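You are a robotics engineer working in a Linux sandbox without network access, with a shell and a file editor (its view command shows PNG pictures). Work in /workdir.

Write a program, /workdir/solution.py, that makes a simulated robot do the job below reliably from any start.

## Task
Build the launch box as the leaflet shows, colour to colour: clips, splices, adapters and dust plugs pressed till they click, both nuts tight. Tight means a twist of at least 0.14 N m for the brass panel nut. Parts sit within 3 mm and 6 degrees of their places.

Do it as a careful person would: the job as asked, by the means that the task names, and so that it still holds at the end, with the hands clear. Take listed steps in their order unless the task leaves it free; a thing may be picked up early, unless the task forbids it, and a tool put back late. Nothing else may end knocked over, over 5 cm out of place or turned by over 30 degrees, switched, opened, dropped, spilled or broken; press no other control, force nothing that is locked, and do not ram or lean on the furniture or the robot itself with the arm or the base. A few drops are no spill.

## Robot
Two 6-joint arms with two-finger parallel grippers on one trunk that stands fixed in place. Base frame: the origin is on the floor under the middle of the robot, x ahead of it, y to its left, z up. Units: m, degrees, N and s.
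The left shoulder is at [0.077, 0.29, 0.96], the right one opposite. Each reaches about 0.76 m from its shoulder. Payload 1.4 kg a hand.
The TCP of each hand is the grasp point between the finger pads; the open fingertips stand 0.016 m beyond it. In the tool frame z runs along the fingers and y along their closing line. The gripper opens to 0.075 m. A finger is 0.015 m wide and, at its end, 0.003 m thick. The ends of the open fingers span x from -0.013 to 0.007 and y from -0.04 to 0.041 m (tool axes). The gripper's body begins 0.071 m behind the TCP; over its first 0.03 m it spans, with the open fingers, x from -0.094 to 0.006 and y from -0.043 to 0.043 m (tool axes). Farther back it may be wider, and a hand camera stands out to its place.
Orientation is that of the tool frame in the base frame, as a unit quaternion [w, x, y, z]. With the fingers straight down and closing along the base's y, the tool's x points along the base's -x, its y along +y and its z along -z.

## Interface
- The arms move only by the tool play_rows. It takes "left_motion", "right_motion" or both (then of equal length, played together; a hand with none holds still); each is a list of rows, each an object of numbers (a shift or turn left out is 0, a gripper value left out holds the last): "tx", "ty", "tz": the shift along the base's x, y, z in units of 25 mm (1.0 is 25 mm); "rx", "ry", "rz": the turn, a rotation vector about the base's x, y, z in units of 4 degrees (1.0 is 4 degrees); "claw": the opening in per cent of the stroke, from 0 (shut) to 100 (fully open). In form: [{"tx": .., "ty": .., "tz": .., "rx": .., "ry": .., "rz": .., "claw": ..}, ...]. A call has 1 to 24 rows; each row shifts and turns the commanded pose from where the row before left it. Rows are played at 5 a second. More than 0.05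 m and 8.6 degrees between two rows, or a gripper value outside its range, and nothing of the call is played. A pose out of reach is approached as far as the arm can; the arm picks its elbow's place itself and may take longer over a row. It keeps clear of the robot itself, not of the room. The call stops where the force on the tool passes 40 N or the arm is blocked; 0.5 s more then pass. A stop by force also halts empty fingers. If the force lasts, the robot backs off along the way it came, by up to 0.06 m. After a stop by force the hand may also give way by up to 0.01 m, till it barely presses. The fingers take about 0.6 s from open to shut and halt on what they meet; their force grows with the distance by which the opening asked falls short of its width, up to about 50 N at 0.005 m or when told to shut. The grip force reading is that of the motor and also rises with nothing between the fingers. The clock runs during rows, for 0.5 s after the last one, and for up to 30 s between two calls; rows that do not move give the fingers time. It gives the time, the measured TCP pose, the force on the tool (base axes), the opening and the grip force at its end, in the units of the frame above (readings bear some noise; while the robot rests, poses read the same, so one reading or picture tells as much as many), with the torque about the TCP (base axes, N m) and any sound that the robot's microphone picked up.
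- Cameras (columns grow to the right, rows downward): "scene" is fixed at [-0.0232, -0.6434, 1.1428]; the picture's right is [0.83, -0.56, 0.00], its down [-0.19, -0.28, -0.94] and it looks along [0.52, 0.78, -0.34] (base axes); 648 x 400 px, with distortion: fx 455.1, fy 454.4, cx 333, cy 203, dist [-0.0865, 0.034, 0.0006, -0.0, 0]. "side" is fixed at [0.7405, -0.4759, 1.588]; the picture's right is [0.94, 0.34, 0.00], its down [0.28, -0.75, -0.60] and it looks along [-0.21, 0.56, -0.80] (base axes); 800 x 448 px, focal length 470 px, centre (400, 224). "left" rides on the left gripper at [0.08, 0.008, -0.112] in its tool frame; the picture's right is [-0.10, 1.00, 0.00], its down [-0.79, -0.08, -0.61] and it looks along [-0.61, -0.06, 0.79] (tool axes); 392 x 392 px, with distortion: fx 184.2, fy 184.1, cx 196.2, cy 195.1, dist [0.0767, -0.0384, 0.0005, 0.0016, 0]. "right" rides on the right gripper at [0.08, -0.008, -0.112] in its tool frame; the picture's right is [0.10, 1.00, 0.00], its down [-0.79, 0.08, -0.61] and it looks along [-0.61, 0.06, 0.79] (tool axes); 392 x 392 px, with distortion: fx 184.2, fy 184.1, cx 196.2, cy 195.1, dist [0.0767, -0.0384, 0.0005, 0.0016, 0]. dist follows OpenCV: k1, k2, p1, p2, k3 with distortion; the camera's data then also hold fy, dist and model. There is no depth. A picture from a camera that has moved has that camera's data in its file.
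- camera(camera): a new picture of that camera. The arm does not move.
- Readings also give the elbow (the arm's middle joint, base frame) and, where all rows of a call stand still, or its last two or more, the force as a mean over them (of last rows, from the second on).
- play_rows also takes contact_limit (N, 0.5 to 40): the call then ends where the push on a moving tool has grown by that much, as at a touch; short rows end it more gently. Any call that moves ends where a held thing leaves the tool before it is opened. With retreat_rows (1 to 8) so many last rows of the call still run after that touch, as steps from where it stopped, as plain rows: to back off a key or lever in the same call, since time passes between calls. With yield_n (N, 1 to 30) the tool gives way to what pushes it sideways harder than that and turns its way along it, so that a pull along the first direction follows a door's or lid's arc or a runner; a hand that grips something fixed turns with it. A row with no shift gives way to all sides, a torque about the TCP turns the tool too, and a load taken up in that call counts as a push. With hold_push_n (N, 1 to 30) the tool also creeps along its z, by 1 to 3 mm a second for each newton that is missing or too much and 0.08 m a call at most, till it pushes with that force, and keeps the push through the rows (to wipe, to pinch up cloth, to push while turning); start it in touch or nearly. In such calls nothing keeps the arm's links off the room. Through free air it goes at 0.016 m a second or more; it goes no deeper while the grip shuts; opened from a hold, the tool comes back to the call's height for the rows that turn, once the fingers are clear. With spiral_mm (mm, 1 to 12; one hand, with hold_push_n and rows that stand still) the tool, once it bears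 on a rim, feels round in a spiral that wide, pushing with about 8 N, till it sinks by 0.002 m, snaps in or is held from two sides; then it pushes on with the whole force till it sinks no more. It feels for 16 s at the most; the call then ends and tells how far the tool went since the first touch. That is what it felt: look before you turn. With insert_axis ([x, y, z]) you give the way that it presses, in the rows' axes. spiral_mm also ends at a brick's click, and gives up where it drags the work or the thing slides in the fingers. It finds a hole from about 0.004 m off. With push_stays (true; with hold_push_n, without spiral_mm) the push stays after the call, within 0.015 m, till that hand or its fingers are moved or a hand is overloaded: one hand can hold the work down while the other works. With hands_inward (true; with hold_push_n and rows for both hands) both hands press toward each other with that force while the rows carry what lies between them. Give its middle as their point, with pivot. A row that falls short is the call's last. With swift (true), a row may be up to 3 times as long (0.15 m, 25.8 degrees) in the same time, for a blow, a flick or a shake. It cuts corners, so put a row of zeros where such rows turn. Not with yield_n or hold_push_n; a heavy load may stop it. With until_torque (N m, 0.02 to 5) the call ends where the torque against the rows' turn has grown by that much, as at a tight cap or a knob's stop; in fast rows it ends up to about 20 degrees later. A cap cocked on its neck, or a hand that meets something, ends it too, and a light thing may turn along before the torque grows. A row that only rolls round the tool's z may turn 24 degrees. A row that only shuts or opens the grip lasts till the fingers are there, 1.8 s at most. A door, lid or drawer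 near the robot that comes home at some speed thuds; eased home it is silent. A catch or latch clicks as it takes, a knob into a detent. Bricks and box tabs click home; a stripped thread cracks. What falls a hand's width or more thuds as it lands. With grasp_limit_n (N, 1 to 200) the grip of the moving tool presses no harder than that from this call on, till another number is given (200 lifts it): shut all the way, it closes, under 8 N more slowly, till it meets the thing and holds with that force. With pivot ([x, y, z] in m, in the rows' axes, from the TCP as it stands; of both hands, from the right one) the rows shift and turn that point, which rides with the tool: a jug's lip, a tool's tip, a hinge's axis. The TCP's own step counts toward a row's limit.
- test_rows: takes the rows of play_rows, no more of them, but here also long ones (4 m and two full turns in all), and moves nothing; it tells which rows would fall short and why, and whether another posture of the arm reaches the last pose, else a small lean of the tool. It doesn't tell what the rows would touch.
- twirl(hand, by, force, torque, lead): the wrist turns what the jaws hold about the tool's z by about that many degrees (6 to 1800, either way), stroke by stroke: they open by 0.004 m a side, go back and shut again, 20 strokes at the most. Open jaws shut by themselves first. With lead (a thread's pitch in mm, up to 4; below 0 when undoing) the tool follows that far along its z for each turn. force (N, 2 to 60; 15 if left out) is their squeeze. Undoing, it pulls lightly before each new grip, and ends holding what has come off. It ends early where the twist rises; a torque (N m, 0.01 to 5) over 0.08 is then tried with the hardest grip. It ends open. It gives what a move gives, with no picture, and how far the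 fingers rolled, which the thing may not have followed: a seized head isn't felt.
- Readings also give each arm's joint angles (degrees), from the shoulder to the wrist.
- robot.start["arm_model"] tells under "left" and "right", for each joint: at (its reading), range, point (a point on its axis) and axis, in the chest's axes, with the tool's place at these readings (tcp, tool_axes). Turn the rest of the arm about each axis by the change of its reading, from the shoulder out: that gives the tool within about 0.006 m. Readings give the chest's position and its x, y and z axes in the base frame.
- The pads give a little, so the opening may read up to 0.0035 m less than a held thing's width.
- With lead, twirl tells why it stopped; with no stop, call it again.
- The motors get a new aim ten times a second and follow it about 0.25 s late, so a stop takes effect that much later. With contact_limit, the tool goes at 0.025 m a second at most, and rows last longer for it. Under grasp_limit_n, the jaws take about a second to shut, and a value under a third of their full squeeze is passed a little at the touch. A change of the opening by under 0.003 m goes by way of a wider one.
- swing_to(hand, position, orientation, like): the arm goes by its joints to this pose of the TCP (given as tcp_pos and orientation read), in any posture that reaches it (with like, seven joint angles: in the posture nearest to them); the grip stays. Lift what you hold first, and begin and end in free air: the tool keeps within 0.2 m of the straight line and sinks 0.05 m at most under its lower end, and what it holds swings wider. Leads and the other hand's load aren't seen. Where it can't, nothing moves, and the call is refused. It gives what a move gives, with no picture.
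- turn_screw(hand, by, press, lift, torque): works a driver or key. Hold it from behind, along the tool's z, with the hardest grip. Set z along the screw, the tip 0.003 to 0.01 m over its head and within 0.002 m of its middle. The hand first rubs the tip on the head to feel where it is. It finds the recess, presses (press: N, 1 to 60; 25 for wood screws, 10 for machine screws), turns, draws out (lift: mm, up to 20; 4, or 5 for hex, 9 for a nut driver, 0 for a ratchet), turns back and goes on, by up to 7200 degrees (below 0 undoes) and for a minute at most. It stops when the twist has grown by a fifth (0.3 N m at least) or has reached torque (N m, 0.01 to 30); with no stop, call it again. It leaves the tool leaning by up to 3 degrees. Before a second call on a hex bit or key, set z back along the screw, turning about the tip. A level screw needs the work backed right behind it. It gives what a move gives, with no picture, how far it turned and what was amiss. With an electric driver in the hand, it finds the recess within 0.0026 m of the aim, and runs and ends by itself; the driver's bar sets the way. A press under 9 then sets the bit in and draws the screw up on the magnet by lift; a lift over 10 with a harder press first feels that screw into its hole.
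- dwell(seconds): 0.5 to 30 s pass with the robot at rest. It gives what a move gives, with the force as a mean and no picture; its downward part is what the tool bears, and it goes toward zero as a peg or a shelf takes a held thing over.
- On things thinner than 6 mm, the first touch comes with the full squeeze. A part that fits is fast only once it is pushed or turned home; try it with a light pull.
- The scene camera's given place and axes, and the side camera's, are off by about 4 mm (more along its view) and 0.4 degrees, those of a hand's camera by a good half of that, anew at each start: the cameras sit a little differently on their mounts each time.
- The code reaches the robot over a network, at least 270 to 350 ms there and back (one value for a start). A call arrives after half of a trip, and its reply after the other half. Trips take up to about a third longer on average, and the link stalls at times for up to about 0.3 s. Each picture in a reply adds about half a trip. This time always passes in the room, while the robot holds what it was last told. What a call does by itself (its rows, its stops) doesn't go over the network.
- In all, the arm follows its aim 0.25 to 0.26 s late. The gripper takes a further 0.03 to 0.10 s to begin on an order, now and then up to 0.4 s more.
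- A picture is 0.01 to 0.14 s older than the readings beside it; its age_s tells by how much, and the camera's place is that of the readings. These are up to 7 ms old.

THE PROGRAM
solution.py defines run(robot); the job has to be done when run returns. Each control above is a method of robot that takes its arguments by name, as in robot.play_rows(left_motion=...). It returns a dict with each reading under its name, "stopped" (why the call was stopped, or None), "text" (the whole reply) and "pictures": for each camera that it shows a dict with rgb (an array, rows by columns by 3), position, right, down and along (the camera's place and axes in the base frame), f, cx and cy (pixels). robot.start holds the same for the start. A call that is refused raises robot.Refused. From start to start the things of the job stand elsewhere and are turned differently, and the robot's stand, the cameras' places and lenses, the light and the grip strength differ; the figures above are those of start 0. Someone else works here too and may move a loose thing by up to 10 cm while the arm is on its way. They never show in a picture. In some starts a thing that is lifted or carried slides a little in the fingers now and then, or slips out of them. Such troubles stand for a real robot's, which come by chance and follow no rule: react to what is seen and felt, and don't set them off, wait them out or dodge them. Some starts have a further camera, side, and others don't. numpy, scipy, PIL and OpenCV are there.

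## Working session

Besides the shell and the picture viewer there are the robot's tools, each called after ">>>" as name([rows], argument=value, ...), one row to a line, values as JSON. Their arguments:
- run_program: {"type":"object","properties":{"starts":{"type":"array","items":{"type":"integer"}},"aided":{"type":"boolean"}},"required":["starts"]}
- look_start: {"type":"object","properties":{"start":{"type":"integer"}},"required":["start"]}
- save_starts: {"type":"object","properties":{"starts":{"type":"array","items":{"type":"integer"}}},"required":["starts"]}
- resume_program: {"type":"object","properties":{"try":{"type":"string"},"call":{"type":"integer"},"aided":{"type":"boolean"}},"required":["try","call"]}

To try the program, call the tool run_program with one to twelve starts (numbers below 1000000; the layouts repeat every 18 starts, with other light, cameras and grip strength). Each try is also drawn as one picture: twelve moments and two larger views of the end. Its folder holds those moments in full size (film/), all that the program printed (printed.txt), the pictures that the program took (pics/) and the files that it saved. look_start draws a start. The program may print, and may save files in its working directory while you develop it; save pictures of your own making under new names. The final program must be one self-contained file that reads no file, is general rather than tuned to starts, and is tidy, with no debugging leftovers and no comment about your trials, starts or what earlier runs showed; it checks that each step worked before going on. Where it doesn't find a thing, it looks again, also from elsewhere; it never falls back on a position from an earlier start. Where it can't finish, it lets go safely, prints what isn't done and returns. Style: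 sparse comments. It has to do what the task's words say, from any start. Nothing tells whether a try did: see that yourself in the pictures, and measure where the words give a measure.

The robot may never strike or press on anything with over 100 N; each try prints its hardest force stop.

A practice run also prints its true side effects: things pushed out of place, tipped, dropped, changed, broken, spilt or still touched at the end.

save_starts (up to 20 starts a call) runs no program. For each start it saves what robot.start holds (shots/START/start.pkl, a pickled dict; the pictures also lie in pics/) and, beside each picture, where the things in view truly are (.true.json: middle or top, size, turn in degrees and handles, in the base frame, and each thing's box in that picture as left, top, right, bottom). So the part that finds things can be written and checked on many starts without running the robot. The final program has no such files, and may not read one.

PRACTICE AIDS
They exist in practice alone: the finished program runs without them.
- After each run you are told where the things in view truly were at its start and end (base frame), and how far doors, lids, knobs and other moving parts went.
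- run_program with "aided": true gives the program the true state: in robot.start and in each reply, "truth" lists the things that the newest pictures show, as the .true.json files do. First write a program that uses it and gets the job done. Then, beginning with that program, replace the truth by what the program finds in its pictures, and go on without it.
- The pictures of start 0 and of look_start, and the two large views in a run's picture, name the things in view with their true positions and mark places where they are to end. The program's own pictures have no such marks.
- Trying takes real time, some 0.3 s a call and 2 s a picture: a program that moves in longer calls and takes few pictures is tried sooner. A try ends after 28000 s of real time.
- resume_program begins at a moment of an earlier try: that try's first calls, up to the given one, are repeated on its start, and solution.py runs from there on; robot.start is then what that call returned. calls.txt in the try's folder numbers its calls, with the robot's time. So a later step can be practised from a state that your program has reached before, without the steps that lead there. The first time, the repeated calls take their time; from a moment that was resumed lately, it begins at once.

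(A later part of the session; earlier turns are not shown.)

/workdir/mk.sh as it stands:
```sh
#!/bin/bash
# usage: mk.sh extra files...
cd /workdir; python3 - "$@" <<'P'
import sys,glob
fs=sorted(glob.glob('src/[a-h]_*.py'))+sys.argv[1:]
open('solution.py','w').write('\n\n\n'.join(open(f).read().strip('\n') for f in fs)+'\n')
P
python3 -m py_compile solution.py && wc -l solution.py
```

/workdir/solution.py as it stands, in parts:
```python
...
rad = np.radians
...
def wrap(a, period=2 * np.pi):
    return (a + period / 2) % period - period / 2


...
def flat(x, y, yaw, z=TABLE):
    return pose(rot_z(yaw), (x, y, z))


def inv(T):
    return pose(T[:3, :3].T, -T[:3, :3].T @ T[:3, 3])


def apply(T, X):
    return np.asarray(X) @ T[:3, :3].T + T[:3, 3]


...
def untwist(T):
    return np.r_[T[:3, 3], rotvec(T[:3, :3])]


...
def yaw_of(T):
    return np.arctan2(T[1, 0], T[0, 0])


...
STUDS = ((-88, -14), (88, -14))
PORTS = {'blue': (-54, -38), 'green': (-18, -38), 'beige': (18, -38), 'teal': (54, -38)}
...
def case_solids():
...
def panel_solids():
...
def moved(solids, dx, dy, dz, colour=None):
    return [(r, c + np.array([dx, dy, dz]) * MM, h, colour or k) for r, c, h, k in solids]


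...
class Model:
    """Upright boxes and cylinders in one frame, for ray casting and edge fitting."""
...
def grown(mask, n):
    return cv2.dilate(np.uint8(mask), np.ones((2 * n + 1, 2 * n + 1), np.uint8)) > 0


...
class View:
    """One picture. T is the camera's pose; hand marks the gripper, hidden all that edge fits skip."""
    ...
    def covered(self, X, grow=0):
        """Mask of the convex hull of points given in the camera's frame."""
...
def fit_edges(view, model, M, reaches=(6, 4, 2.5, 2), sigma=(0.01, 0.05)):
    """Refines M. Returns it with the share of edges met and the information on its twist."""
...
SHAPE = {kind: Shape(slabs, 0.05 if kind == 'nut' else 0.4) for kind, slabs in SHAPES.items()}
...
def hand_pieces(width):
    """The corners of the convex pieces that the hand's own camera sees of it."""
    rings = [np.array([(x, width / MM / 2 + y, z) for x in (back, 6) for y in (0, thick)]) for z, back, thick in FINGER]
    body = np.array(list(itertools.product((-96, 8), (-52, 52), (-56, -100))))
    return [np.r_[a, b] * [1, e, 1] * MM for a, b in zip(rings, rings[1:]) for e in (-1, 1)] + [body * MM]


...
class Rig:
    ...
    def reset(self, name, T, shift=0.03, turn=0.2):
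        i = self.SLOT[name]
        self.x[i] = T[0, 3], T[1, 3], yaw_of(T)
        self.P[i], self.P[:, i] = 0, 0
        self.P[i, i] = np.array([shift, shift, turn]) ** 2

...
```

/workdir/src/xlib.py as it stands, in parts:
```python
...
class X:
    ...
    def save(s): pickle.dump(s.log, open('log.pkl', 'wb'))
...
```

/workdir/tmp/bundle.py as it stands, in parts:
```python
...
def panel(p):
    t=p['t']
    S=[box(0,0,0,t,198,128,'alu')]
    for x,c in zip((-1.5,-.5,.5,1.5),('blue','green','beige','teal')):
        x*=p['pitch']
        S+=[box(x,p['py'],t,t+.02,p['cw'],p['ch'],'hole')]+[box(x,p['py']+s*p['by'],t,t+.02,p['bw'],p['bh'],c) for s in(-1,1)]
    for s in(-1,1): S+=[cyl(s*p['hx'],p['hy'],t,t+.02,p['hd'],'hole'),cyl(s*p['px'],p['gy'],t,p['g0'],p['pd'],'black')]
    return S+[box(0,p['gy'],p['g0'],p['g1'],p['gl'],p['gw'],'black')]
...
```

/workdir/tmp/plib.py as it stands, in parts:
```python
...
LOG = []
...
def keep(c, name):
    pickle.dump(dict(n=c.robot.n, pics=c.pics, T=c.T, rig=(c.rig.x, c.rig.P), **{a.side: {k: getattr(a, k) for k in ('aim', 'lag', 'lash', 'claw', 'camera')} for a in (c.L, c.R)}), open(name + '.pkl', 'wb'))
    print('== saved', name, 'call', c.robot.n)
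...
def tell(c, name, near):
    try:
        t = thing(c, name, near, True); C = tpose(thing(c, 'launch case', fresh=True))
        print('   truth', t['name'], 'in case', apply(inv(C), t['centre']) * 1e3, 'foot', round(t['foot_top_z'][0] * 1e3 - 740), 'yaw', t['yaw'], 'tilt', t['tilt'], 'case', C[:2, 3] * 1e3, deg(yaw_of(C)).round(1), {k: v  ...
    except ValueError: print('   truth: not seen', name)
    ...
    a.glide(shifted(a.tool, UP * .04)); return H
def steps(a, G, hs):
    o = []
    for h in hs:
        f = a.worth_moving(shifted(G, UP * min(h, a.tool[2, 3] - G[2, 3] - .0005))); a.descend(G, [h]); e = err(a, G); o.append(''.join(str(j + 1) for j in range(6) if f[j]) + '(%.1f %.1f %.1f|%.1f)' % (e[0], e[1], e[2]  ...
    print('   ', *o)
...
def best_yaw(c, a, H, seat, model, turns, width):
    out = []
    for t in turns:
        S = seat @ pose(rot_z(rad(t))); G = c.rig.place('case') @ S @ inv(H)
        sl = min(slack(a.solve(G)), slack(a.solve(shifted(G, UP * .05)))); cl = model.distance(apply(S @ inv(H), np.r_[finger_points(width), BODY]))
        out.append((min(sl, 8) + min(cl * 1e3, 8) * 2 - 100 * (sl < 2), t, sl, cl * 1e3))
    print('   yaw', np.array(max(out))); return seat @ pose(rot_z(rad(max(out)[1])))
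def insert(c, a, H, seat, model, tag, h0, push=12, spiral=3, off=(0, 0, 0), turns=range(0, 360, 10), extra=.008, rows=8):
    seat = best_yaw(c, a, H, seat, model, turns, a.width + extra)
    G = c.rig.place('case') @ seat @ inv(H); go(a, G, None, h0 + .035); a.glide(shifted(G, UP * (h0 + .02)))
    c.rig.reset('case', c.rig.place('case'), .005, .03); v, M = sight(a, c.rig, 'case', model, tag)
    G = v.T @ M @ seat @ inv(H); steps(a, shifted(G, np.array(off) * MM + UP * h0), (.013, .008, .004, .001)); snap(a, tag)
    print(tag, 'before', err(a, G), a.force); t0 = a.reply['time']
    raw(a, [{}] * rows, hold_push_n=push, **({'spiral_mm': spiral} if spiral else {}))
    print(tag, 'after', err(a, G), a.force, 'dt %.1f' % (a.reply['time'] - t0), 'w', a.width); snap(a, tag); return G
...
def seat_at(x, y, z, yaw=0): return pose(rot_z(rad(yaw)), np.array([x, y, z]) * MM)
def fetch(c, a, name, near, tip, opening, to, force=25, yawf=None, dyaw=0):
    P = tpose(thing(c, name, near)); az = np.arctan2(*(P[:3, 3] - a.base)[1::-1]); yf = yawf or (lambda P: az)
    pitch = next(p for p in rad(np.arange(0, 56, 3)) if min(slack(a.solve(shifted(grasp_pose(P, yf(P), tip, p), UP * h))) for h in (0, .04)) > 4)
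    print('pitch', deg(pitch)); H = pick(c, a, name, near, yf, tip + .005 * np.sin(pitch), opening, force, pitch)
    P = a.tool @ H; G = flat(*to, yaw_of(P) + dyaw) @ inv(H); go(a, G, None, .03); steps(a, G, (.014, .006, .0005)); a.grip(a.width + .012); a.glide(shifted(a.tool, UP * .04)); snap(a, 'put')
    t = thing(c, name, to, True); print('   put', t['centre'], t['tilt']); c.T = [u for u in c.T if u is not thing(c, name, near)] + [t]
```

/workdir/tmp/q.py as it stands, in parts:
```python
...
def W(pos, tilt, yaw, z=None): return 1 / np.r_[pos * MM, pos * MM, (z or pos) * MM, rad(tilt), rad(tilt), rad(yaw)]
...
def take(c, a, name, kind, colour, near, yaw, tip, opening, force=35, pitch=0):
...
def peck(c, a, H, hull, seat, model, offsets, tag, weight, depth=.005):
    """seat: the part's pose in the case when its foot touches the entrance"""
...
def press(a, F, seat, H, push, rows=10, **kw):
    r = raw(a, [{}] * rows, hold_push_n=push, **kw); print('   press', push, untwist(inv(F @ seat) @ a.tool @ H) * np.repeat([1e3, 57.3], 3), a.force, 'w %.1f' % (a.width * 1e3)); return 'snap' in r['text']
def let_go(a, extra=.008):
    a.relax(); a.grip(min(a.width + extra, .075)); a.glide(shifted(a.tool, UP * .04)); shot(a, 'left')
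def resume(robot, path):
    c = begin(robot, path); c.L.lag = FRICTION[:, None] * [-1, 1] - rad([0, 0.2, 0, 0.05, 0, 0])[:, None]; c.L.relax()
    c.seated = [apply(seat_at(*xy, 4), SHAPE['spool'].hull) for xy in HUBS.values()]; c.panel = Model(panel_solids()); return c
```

View /workdir/tmp/a.png

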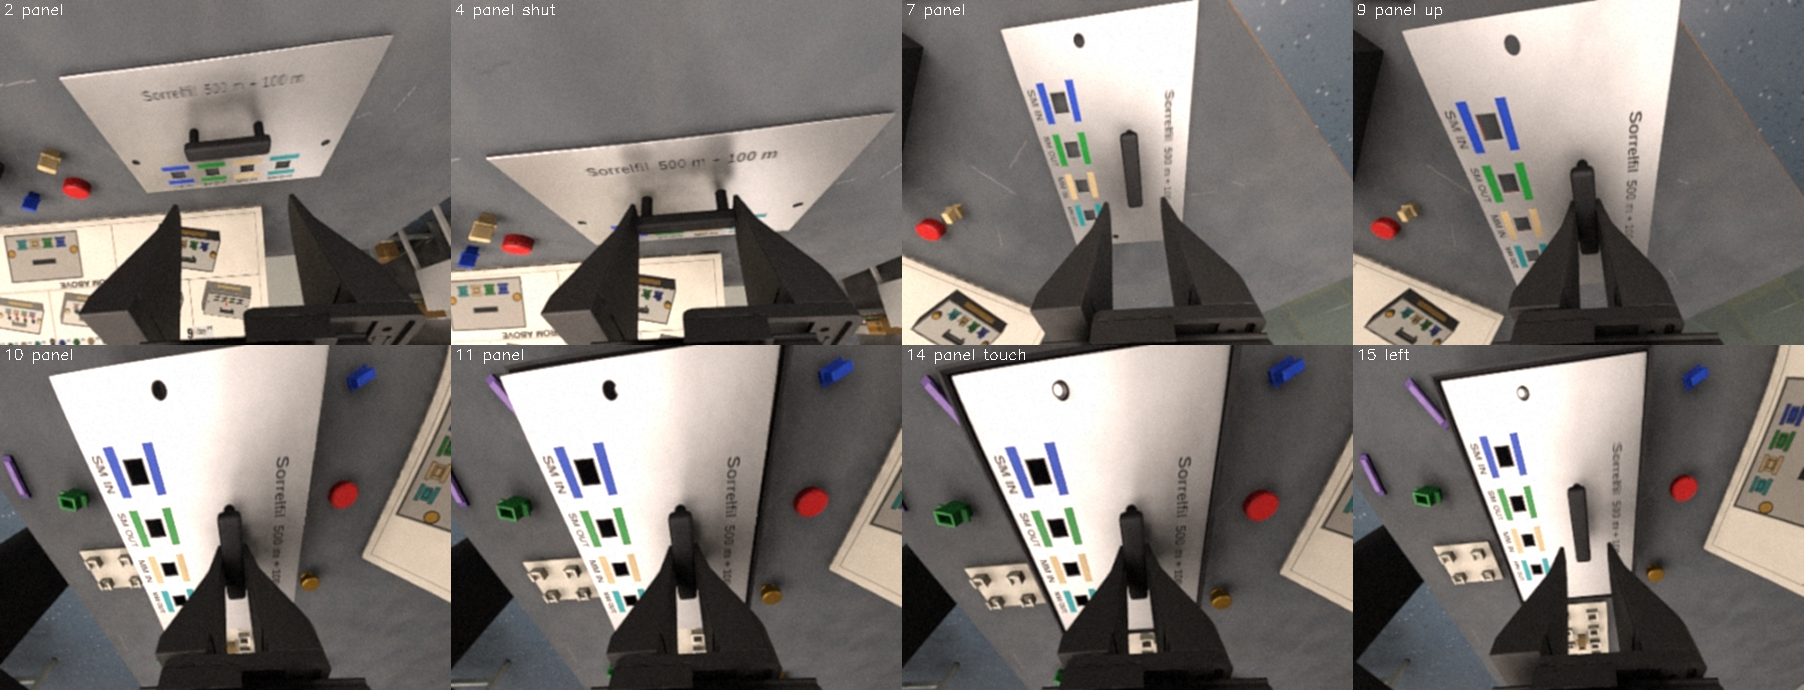

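```bash
cd /workdir; python3 - <<'P'
import pickle,sys,cv2,numpy as np
sys.path.insert(0,'/workdir')
from solution import *
L=pickle.load(open('/workdir/runs/017_start15/log.pkl','rb'))
for i in (14,15):
    l=L[i]; v=View(l['pic']); v.T=l['T']; cam=inv(l['T'])@l['tool']
    v.hidden=grown(np.any([v.covered(apply(cam,X)) for X in hand_pieces(l['width'])],0),2)
    C=flat(.505,.21,rad(-90)); M,sc,_=fit_edges(v,Model(panel_solids()),inv(v.T)@C@seat_at(0,0,50)); print(sc,untwist(inv(C)@v.T@M)*np.repeat([1e3,57.3],3))
    for z in (48,49,50,51,52):
        M,sc,_=fit_edges(v,Model(case_solids()+moved(panel_solids(),0,0,z)),inv(v.T)@C); print(z,round(sc,2),untwist(inv(C)@v.T@M)*np.repeat([1e3,57.3],3))
P
cat > tmp/p8.py <<'P'
def run(robot):
    c = resume(robot, '/workdir/runs/017_start15/panel.pkl'); L, rig = c.L, c.rig; c.seated = []; Z = 50; top = Model(case_solids() + moved(panel_solids(), 0, 0, Z)); rig.reset('case', flat(.505, .21, rad(-90)))
    def hold(H, seat, turns): return best_yaw(c, L, H, seat, top, turns, L.width + .008)
    try:
        H = take(c, L, 'green panel', 'adapter', 'green', (.37, .232), lambda P: yaw_of(P), .016, .03); keep(c, 'adapterup'); np.save('Ha.npy', H)
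        seat = hold(H, seat_at(*PORTS['green'], Z + 2), (0, 180))
        F = peck(c, L, H, SHAPE['adapter'].hull, seat, top, [(0, 2.), (1.5, 0), (0, -1.2), (-1., 0), (0, .7), (.6, 0), (0, 0), (0, -.5), (-.5, 0)], 'adapter', W(.15, 1, 1))
        if F is not None: press(L, F, seat, H, 8) or press(L, F, seat, H, 15) or press(L, F, seat, H, 25)
        let_go(L); tell(c, 'green panel', (.5, .2)); c.seated.append(apply(seat_at(*PORTS['green'], Z + 2 - 11), SHAPE['adapter'].hull)); keep(c, 'adapter')
        fetch(c, L, 'green dust', (.372, -.055), .012, .03, (.38, .40), 25, lambda P: yaw_of(P) - np.pi)
        H = take(c, L, 'green dust', 'plug', 'green', (.38, .40), lambda P: wrap(yaw_of(P), np.pi), .012, .025)
        seat = hold(H, seat_at(*PORTS['green'], Z + 2 - 11 + 25.6), (0, 180))
        F = peck(c, L, H, SHAPE['plug'].hull, seat, top, [(0, 2.5), (2., 0), (0, -1.5), (-1.2, 0), (0, .7), (0, 0), (0, -.5), (-.5, 0)], 'plug', W(.15, 1, 1))
        if F is not None: press(L, F, seat, H, 8) or press(L, F, seat, H, 15) or press(L, F, seat, H, 25)
        let_go(L); tell(c, 'green dust', (.5, .2)); c.seated.append(apply(seat_at(*PORTS['green'], Z + 2 - 11 + 17.6), SHAPE['plug'].hull)); keep(c, 'plug')
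        fetch(c, L, 'nut', (.611, .102), .009, .04, (.38, .40))
        H = take(c, L, 'nut', 'nut', 'brass', (.38, .40), lambda P: 0, .009, .04); keep(c, 'nutup'); np.save('Hn.npy', H)
        seat = hold(H, seat_at(*STUDS[0], 58), [np.degrees(yaw_of(L.tool @ H) - yaw_of(L.tool)) + 180 + 90 + k for k in (-60, 60)])
        F = peck(c, L, H, SHAPE['nut'].hull, seat, top, [(0, 2.5), (1.5, 0), (0, -1.), (0, 0)], 'nut', W(.15, 1, 15))
        keep(c, 'nuton')
    finally:
        pickle.dump(LOG, open('log.pkl', 'wb'))
P
sed -i 's/G = grasp_pose(P, yaw(P), tip, pitch)\n    steps/XX/; s/^def steps(a, G, hs):/def steps(a, G, hs):\n    return down_to(a, shifted(G, UP * hs[-1]))/' tmp/plib.py
./mk.sh tmp/plib.py tmp/q.py tmp/p8.py
```

```text
0.9738372093023255 [ 0.27  1.42 50.33 -0.05 -0.07 -0.05]
48 0.85 [ 0.33  1.39  2.26 -0.02 -0.04 -0.05]
49 0.89 [ 0.34  1.38  1.3  -0.01 -0.07 -0.05]
50 0.87 [ 0.3   1.39  0.33 -0.02 -0.05 -0.04]
51 0.89 [ 0.39  1.44 -0.61  0.03 -0.15 -0.05]
52 0.86 [ 0.31  1.33 -1.62 -0.13 -0.06 -0.04]
0.9671361502347418 [ 0.82  0.56 50.25 -0.09 -0.29 -0.01]
48 0.82 [ 1.14  0.58  2.2  -0.01 -0.38  0.02]
49 0.82 [ 1.04  0.55  1.12 -0.03 -0.25  0.02]
50 0.83 [ 0.94  0.57  0.02 -0.01 -0.13  0.  ]
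51 0.87 [ 0.93  0.56 -0.99 -0.02 -0.11 -0.01]
52 0.88 [ 1.06  0.52 -1.75 -0.07 -0.26 -0.01]
1096 solution.py
```

>>> resume_program(try="runs/017_start15", call=135, aided=true)

```text
start 15: the program ran to its end; ended at 517 s after 246 calls; force stops 0; side effects: launch nut is still touched; picture: runs/018_start15/film.png
truly, at the start (base frame, m): launch case middle [0.505, 0.21, 0.769], turned -90.0 degrees; yellow launch spool middle [0.364, 0.502, 0.753], turned 94.0 degrees; orange launch spool middle [0.427, 0.421, 0.753], turned -104.0 degrees; port panel middle [0.583, 0.519, 0.754], turned 86.0 degrees; hub clip middle [0.612, 0.353, 0.746], turned 66.0 degrees; hub clip middle [0.628, 0.209, 0.746], turned 122.0 degrees; mechanical splice middle [0.319, 0.253, 0.743], turned -99.0 degrees; mechanical splice middle [0.402, 0.301, 0.743], turned 118.0 degrees; brass panel nut middle [0.663, -0.111, 0.749], turned 24.0 degrees; brass panel nut middle [0.611, 0.102, 0.749], turned -66.0 degrees; blue panel adapter middle [0.394, -0.157, 0.753], turned -127.0 degrees; blue dust plug middle [0.618, 0.295, 0.75], turned 28.0 degrees; green panel adapter middle [0.37, 0.232, 0.753], turned -18.0 degrees; green dust plug middle [0.372, -0.055, 0.75], turned 126.0 degrees; beige panel adapter middle [0.5, -0.031, 0.759], turned 1.0 degrees; beige dust plug middle [0.567, 0.368, 0.75], turned -141.0 degrees
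truly, at the end (base frame, m): launch case middle [0.505, 0.211, 0.769], turned -89.0 degrees; yellow launch spool middle [0.529, 0.257, 0.757], turned -52.0 degrees; orange launch spool middle [0.53, 0.165, 0.757], turned -120.0 degrees; port panel middle [0.506, 0.212, 0.804], turned -89.0 degrees; hub clip middle [0.612, 0.353, 0.746], turned 66.0 degrees; hub clip middle [0.628, 0.209, 0.746], turned 122.0 degrees; mechanical splice middle [0.319, 0.253, 0.743], turned -99.0 degrees; mechanical splice middle [0.402, 0.301, 0.743], turned 118.0 degrees; brass panel nut middle [0.663, -0.111, 0.749], turned 24.0 degrees; brass panel nut middle [0.49, 0.299, 0.807], turned -3.0 degrees; blue panel adapter middle [0.394, -0.157, 0.753], turned -127.0 degrees; blue dust plug middle [0.618, 0.295, 0.75], turned 28.0 degrees; green panel adapter middle [0.467, 0.229, 0.794], turned 91.0 degrees; green dust plug middle [0.467, 0.229, 0.81], turned 89.0 degrees; beige panel adapter middle [0.5, -0.031, 0.759], turned 1.0 degrees; beige dust plug middle [0.567, 0.368, 0.75], turned -141.0 degrees
ug score 0.79 [-0.32  0.74  0.1   0.01 -0.27 -0.02]
   plug score 0.79 [ 0.04 -0.48  0.21 -0.12 -0.28  0.01]
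plug off (0, 2.5) looks 2 gap 5.2 end [ 0.69  0.84 -0.75  0.46 -0.26  0.67] F [-3.1 -0.9  2.2]
   plug score 0.80 [-0.12  0.22  0.32 -0.11 -0.25 -0.02]
   plug score 0.80 [ 0.02  0.04  0.45 -0.06 -0.25 -0.05]
plug off (2.0, 0) looks 2 gap 4.4 end [ 1.93  0.31 -0.77  0.52 -0.14 -0.24] F [-1.8 -0.7  2.4]
   plug score 0.83 [-0.22 -0.21  0.14 -0.03 -0.3   0.04]
   plug score 0.77 [ 0.51  0.06  0.2  -0.08 -0.34  0.06]
plug off (0, -1.5) looks 2 gap 6.3 end [ 1.08  0.04 -3.51  0.9  -0.13 -2.23] F [-3.8  1.   0.6]
   press 8 [ 1.01 -0.96 -7.43  0.87 -0.16 -2.22] [ 0.7 -1.1  9.1] w 5.2
  ! 289 play_rows None ['heard: snap']
   press 15 [ 1.27 -1.21 -9.53  0.76 -0.23 -2.2 ] [-1.8 -1.1 14.6] w 5.2
   truth green dust plug in case [-18. -38.  70.] foot 59 yaw 88.0 tilt 0 case [505. 210.] -90.0 {}
== saved plug call 293
pitch 21.0
   slack 15.9 7.4
   down: first miss [ 2.33 -0.1 ] gap 4.6 dips 1 end [ 1.42 -0.08 -1.81  0.52 -0.33 -0.45]
picked nut [ 1.8  -0.45 -2.08  0.46 -0.43 -0.52] width 0.0208 grip 24.8
   slack 38.9 40.9
   down: first miss [ 3.36 -0.32] gap 5.1 dips 1 end [ 1.94  0.72  0.22  0.17 -0.36 -0.13]
   put [0.386, 0.398, 0.749] 0
   slack 54.2 46.7
   down: first miss [1.53 0.73] gap 5.9 dips 1 end [ 0.65  0.88  0.32  0.08 -0.04  0.19]
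took nut [ 0.46  0.38  0.64 -0.11  0.04  0.17] w 20.5 in hand [ 0.22  0.51 25.14] cost 0.008
== saved nutup call 321
   yaw [ 24.   446.54  23.39  13.1 ]
   slack 33.0 28.3
   nut score 0.94 [-0.53 -0.07  0.27 -0.17 -0.46 -0.2 ]
   nut score 0.92 [ 0.36  0.22  0.08 -0.05 -0.52  0.02]
   nut score 0.94 [-0.08 -0.17  0.15 -0.01 -0.51 -0.04]
   nut score 0.94 [ 0.02  0.62  0.1   0.01 -0.49  0.01]
nut off (0, 2.5) looks 2 gap 4.9 end [-0.02  3.28 -0.01 -0.19  0.79  4.38] F [-7.1 -1.   2.5]
   nut score 0.92 [ 0.11 -0.3   0.81 -0.03 -0.53  0.03]
   nut score 0.94 [-0.01  0.12  0.8   0.   -0.51 -0.03]
nut off (1.5, 0) looks 2 gap 3.4 end [-0.36 -0.19 -0.68 -0.14  1.07  5.78] F [1.6 0.7 2.3]
   nut score 0.91 [ 0.1   0.53  0.78 -0.04 -0.38  0.19]
   nut score 0.88 [ 0.34 -0.15  0.88 -0.01 -0.46  0.05]
nut off (0, -1.0) looks 2 gap 5.5 end [-1.35  0.01 -0.62 -0.11  0.93  3.61] F [-1.1  0.6  3.3]
   nut score 0.90 [-0.74  0.47  0.35 -0.04 -0.23  0.28]
   nut score 0.88 [ 0.36 -0.23  0.47 -0.04 -0.27  0.01]
nut off (0, 0) looks 2 gap 6.0 end [-0.94 -0.02 -0.48 -0.16  0.83  3.27] F [-5.3  0.1  3.6]
== saved nuton call 381
```

```bash
cd /workdir; ls; wc -l src/* tmp/plib.py tmp/q.py tmp/p8.py
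```

```text
__pycache__
mk.sh
pics
runs
shots
solution.py
src
start0
tmp
  182 src/a_geom.py
  415 src/b_vision.py
  286 src/c_arm.py
   19 src/kin.py
  130 src/vis0.py
   91 src/xlib.py
  126 tmp/plib.py
   57 tmp/q.py
   22 tmp/p8.py
 1328 total
```

```bash
cd /workdir; cat runs/018_start15/printed.txt | cut -c1-220 | head -150
```

```text
   slack 55.5 47.5
   down: first miss [ 3.22 -0.76] gap 4.0 dips 1 end [ 0.56 -0.29  0.1  -0.29 -0.13  0.38]
took green panel [ 0.49 -0.27  0.38 -0.28 -0.07  0.38] w 10.7 in hand [ 0.68  0.6  31.77] cost 0.016
== saved adapterup call 145
   yaw [ 24.   180.    21.33  16.19]
   slack 21.3 21.3
   adapter score 0.87 [ 0.57 -0.37 -0.08  0.01 -0.26 -0.02]
   adapter score 0.83 [-0.14  0.02  0.01  0.09 -0.17  0.1 ]
   adapter score 0.87 [ 0.26 -0.39  0.26  0.05 -0.18 -0.06]
adapter off (0, 2.0) looks 1 gap 4.5 end [-0.76  2.08  0.33  0.61  0.04  0.62] F [-0.4  0.6  3.6]
   adapter score 0.86 [ 0.01  0.31  0.35  0.08 -0.24 -0.  ]
   adapter score 0.86 [-0.25  0.5   0.37  0.17 -0.21  0.06]
adapter off (1.5, 0) looks 2 gap 6.5 end [ 1.95  0.9  -0.01  0.38  0.31  0.23] F [-4.7 -0.5  4. ]
   adapter score 0.88 [ 0.16 -0.15  0.54  0.13 -0.15 -0.05]
   adapter score 0.87 [ 0.1   0.13  0.26  0.12 -0.22 -0.02]
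adapter off (0, -1.2) looks 2 gap 7.4 end [-1.13  0.73 -2.02  0.58  0.15  2.14] F [-7.3  1.   1.6]
   adapter score 0.85 [-0.41 -0.72  0.47 -0.01 -0.42  0.1 ]
   adapter score 0.87 [-0.27  0.18  0.16  0.01 -0.34 -0.06]
adapter off (-1.0, 0) looks 2 gap 7.7 end [-3.4  -0.11  0.46  0.28  0.18  0.42] F [-5.   1.1  4.3]
   adapter score 0.86 [ 0.44  0.26  0.27  0.12 -0.4   0.04]
   adapter score 0.87 [-0.03  0.15  0.43  0.07 -0.39  0.03]
adapter off (0, 0.7) looks 2 gap 7.8 end [-0.71  1.3  -3.84  0.9   0.3   0.41] F [-6.5  0.6  0.3]
  ! 209 play_rows None ['heard: snap']
   press 8 [ -0.81   0.01 -12.05   0.95   0.3    0.19] [-0.7 -0.2  9.6] w 10.7
   truth green panel adapter in case [-18. -38.  54.] foot 41 yaw 90.0 tilt 0 case [505. 210.] -90.0 {}
== saved adapter call 213
pitch 0.0
   slack 25.8 18.7
   down: first miss [ 0.41 -2.02] gap 1.7 dips 1 end [-0.41  2.62  0.18  0.6   0.16 -0.21]
picked green dust [-0.8   3.66 -2.61  0.87  0.38 -0.19] width 0.0052 grip 26.4
   slack 53.9 52.0
   down: first miss [ 2.67 -0.01] gap 4.2 dips 1 end [-0.17 -1.01 -1.76 -0.13  0.12  0.57]
   put [0.378, 0.399, 0.75] 0
   slack 53.8 49.5
   down: first miss [3.49 1.55] gap 5.4 dips 1 end [ 0.45  0.31 -1.14 -0.25 -0.05  0.  ]
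took green dust [ 0.15  0.25 -1.06 -0.28  0.03  0.01] w 5.2 in hand [ 1.26  0.49 26.42] cost 0.015
   yaw [ 24.   180.    25.77  25.46]
   slack 35.6 30.8
   plug score 0.80 [ 0.47 -0.37  0.26 -0.14 -0.28 -0.07]
   plug score 0.82 [ 0.3   0.01 -0.03 -0.1  -0.3   0.09]
   plug score 0.79 [-0.32  0.74  0.1   0.01 -0.27 -0.02]
   plug score 0.79 [ 0.04 -0.48  0.21 -0.12 -0.28  0.01]
plug off (0, 2.5) looks 2 gap 5.2 end [ 0.69  0.84 -0.75  0.46 -0.26  0.67] F [-3.1 -0.9  2.2]
   plug score 0.80 [-0.12  0.22  0.32 -0.11 -0.25 -0.02]
   plug score 0.80 [ 0.02  0.04  0.45 -0.06 -0.25 -0.05]
plug off (2.0, 0) looks 2 gap 4.4 end [ 1.93  0.31 -0.77  0.52 -0.14 -0.24] F [-1.8 -0.7  2.4]
   plug score 0.83 [-0.22 -0.21  0.14 -0.03 -0.3   0.04]
   plug score 0.77 [ 0.51  0.06  0.2  -0.08 -0.34  0.06]
plug off (0, -1.5) looks 2 gap 6.3 end [ 1.08  0.04 -3.51  0.9  -0.13 -2.23] F [-3.8  1.   0.6]
   press 8 [ 1.01 -0.96 -7.43  0.87 -0.16 -2.22] [ 0.7 -1.1  9.1] w 5.2
  ! 289 play_rows None ['heard: snap']
   press 15 [ 1.27 -1.21 -9.53  0.76 -0.23 -2.2 ] [-1.8 -1.1 14.6] w 5.2
   truth green dust plug in case [-18. -38.  70.] foot 59 yaw 88.0 tilt 0 case [505. 210.] -90.0 {}
== saved plug call 293
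pitch 21.0
   slack 15.9 7.4
   down: first miss [ 2.33 -0.1 ] gap 4.6 dips 1 end [ 1.42 -0.08 -1.81  0.52 -0.33 -0.45]
picked nut [ 1.8  -0.45 -2.08  0.46 -0.43 -0.52] width 0.0208 grip 24.8
   slack 38.9 40.9
   down: first miss [ 3.36 -0.32] gap 5.1 dips 1 end [ 1.94  0.72  0.22  0.17 -0.36 -0.13]
   put [0.386, 0.398, 0.749] 0
   slack 54.2 46.7
   down: first miss [1.53 0.73] gap 5.9 dips 1 end [ 0.65  0.88  0.32  0.08 -0.04  0.19]
took nut [ 0.46  0.38  0.64 -0.11  0.04  0.17] w 20.5 in hand [ 0.22  0.51 25.14] cost 0.008
== saved nutup call 321
   yaw [ 24.   446.54  23.39  13.1 ]
   slack 33.0 28.3
   nut score 0.94 [-0.53 -0.07  0.27 -0.17 -0.46 -0.2 ]
   nut score 0.92 [ 0.36  0.22  0.08 -0.05 -0.52  0.02]
   nut score 0.94 [-0.08 -0.17  0.15 -0.01 -0.51 -0.04]
   nut score 0.94 [ 0.02  0.62  0.1   0.01 -0.49  0.01]
nut off (0, 2.5) looks 2 gap 4.9 end [-0.02  3.28 -0.01 -0.19  0.79  4.38] F [-7.1 -1.   2.5]
   nut score 0.92 [ 0.11 -0.3   0.81 -0.03 -0.53  0.03]
   nut score 0.94 [-0.01  0.12  0.8   0.   -0.51 -0.03]
nut off (1.5, 0) looks 2 gap 3.4 end [-0.36 -0.19 -0.68 -0.14  1.07  5.78] F [1.6 0.7 2.3]
   nut score 0.91 [ 0.1   0.53  0.78 -0.04 -0.38  0.19]
   nut score 0.88 [ 0.34 -0.15  0.88 -0.01 -0.46  0.05]
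nut off (0, -1.0) looks 2 gap 5.5 end [-1.35  0.01 -0.62 -0.11  0.93  3.61] F [-1.1  0.6  3.3]
   nut score 0.90 [-0.74  0.47  0.35 -0.04 -0.23  0.28]
   nut score 0.88 [ 0.36 -0.23  0.47 -0.04 -0.27  0.01]
nut off (0, 0) looks 2 gap 6.0 end [-0.94 -0.02 -0.48 -0.16  0.83  3.27] F [-5.3  0.1  3.6]
== saved nuton call 381
```

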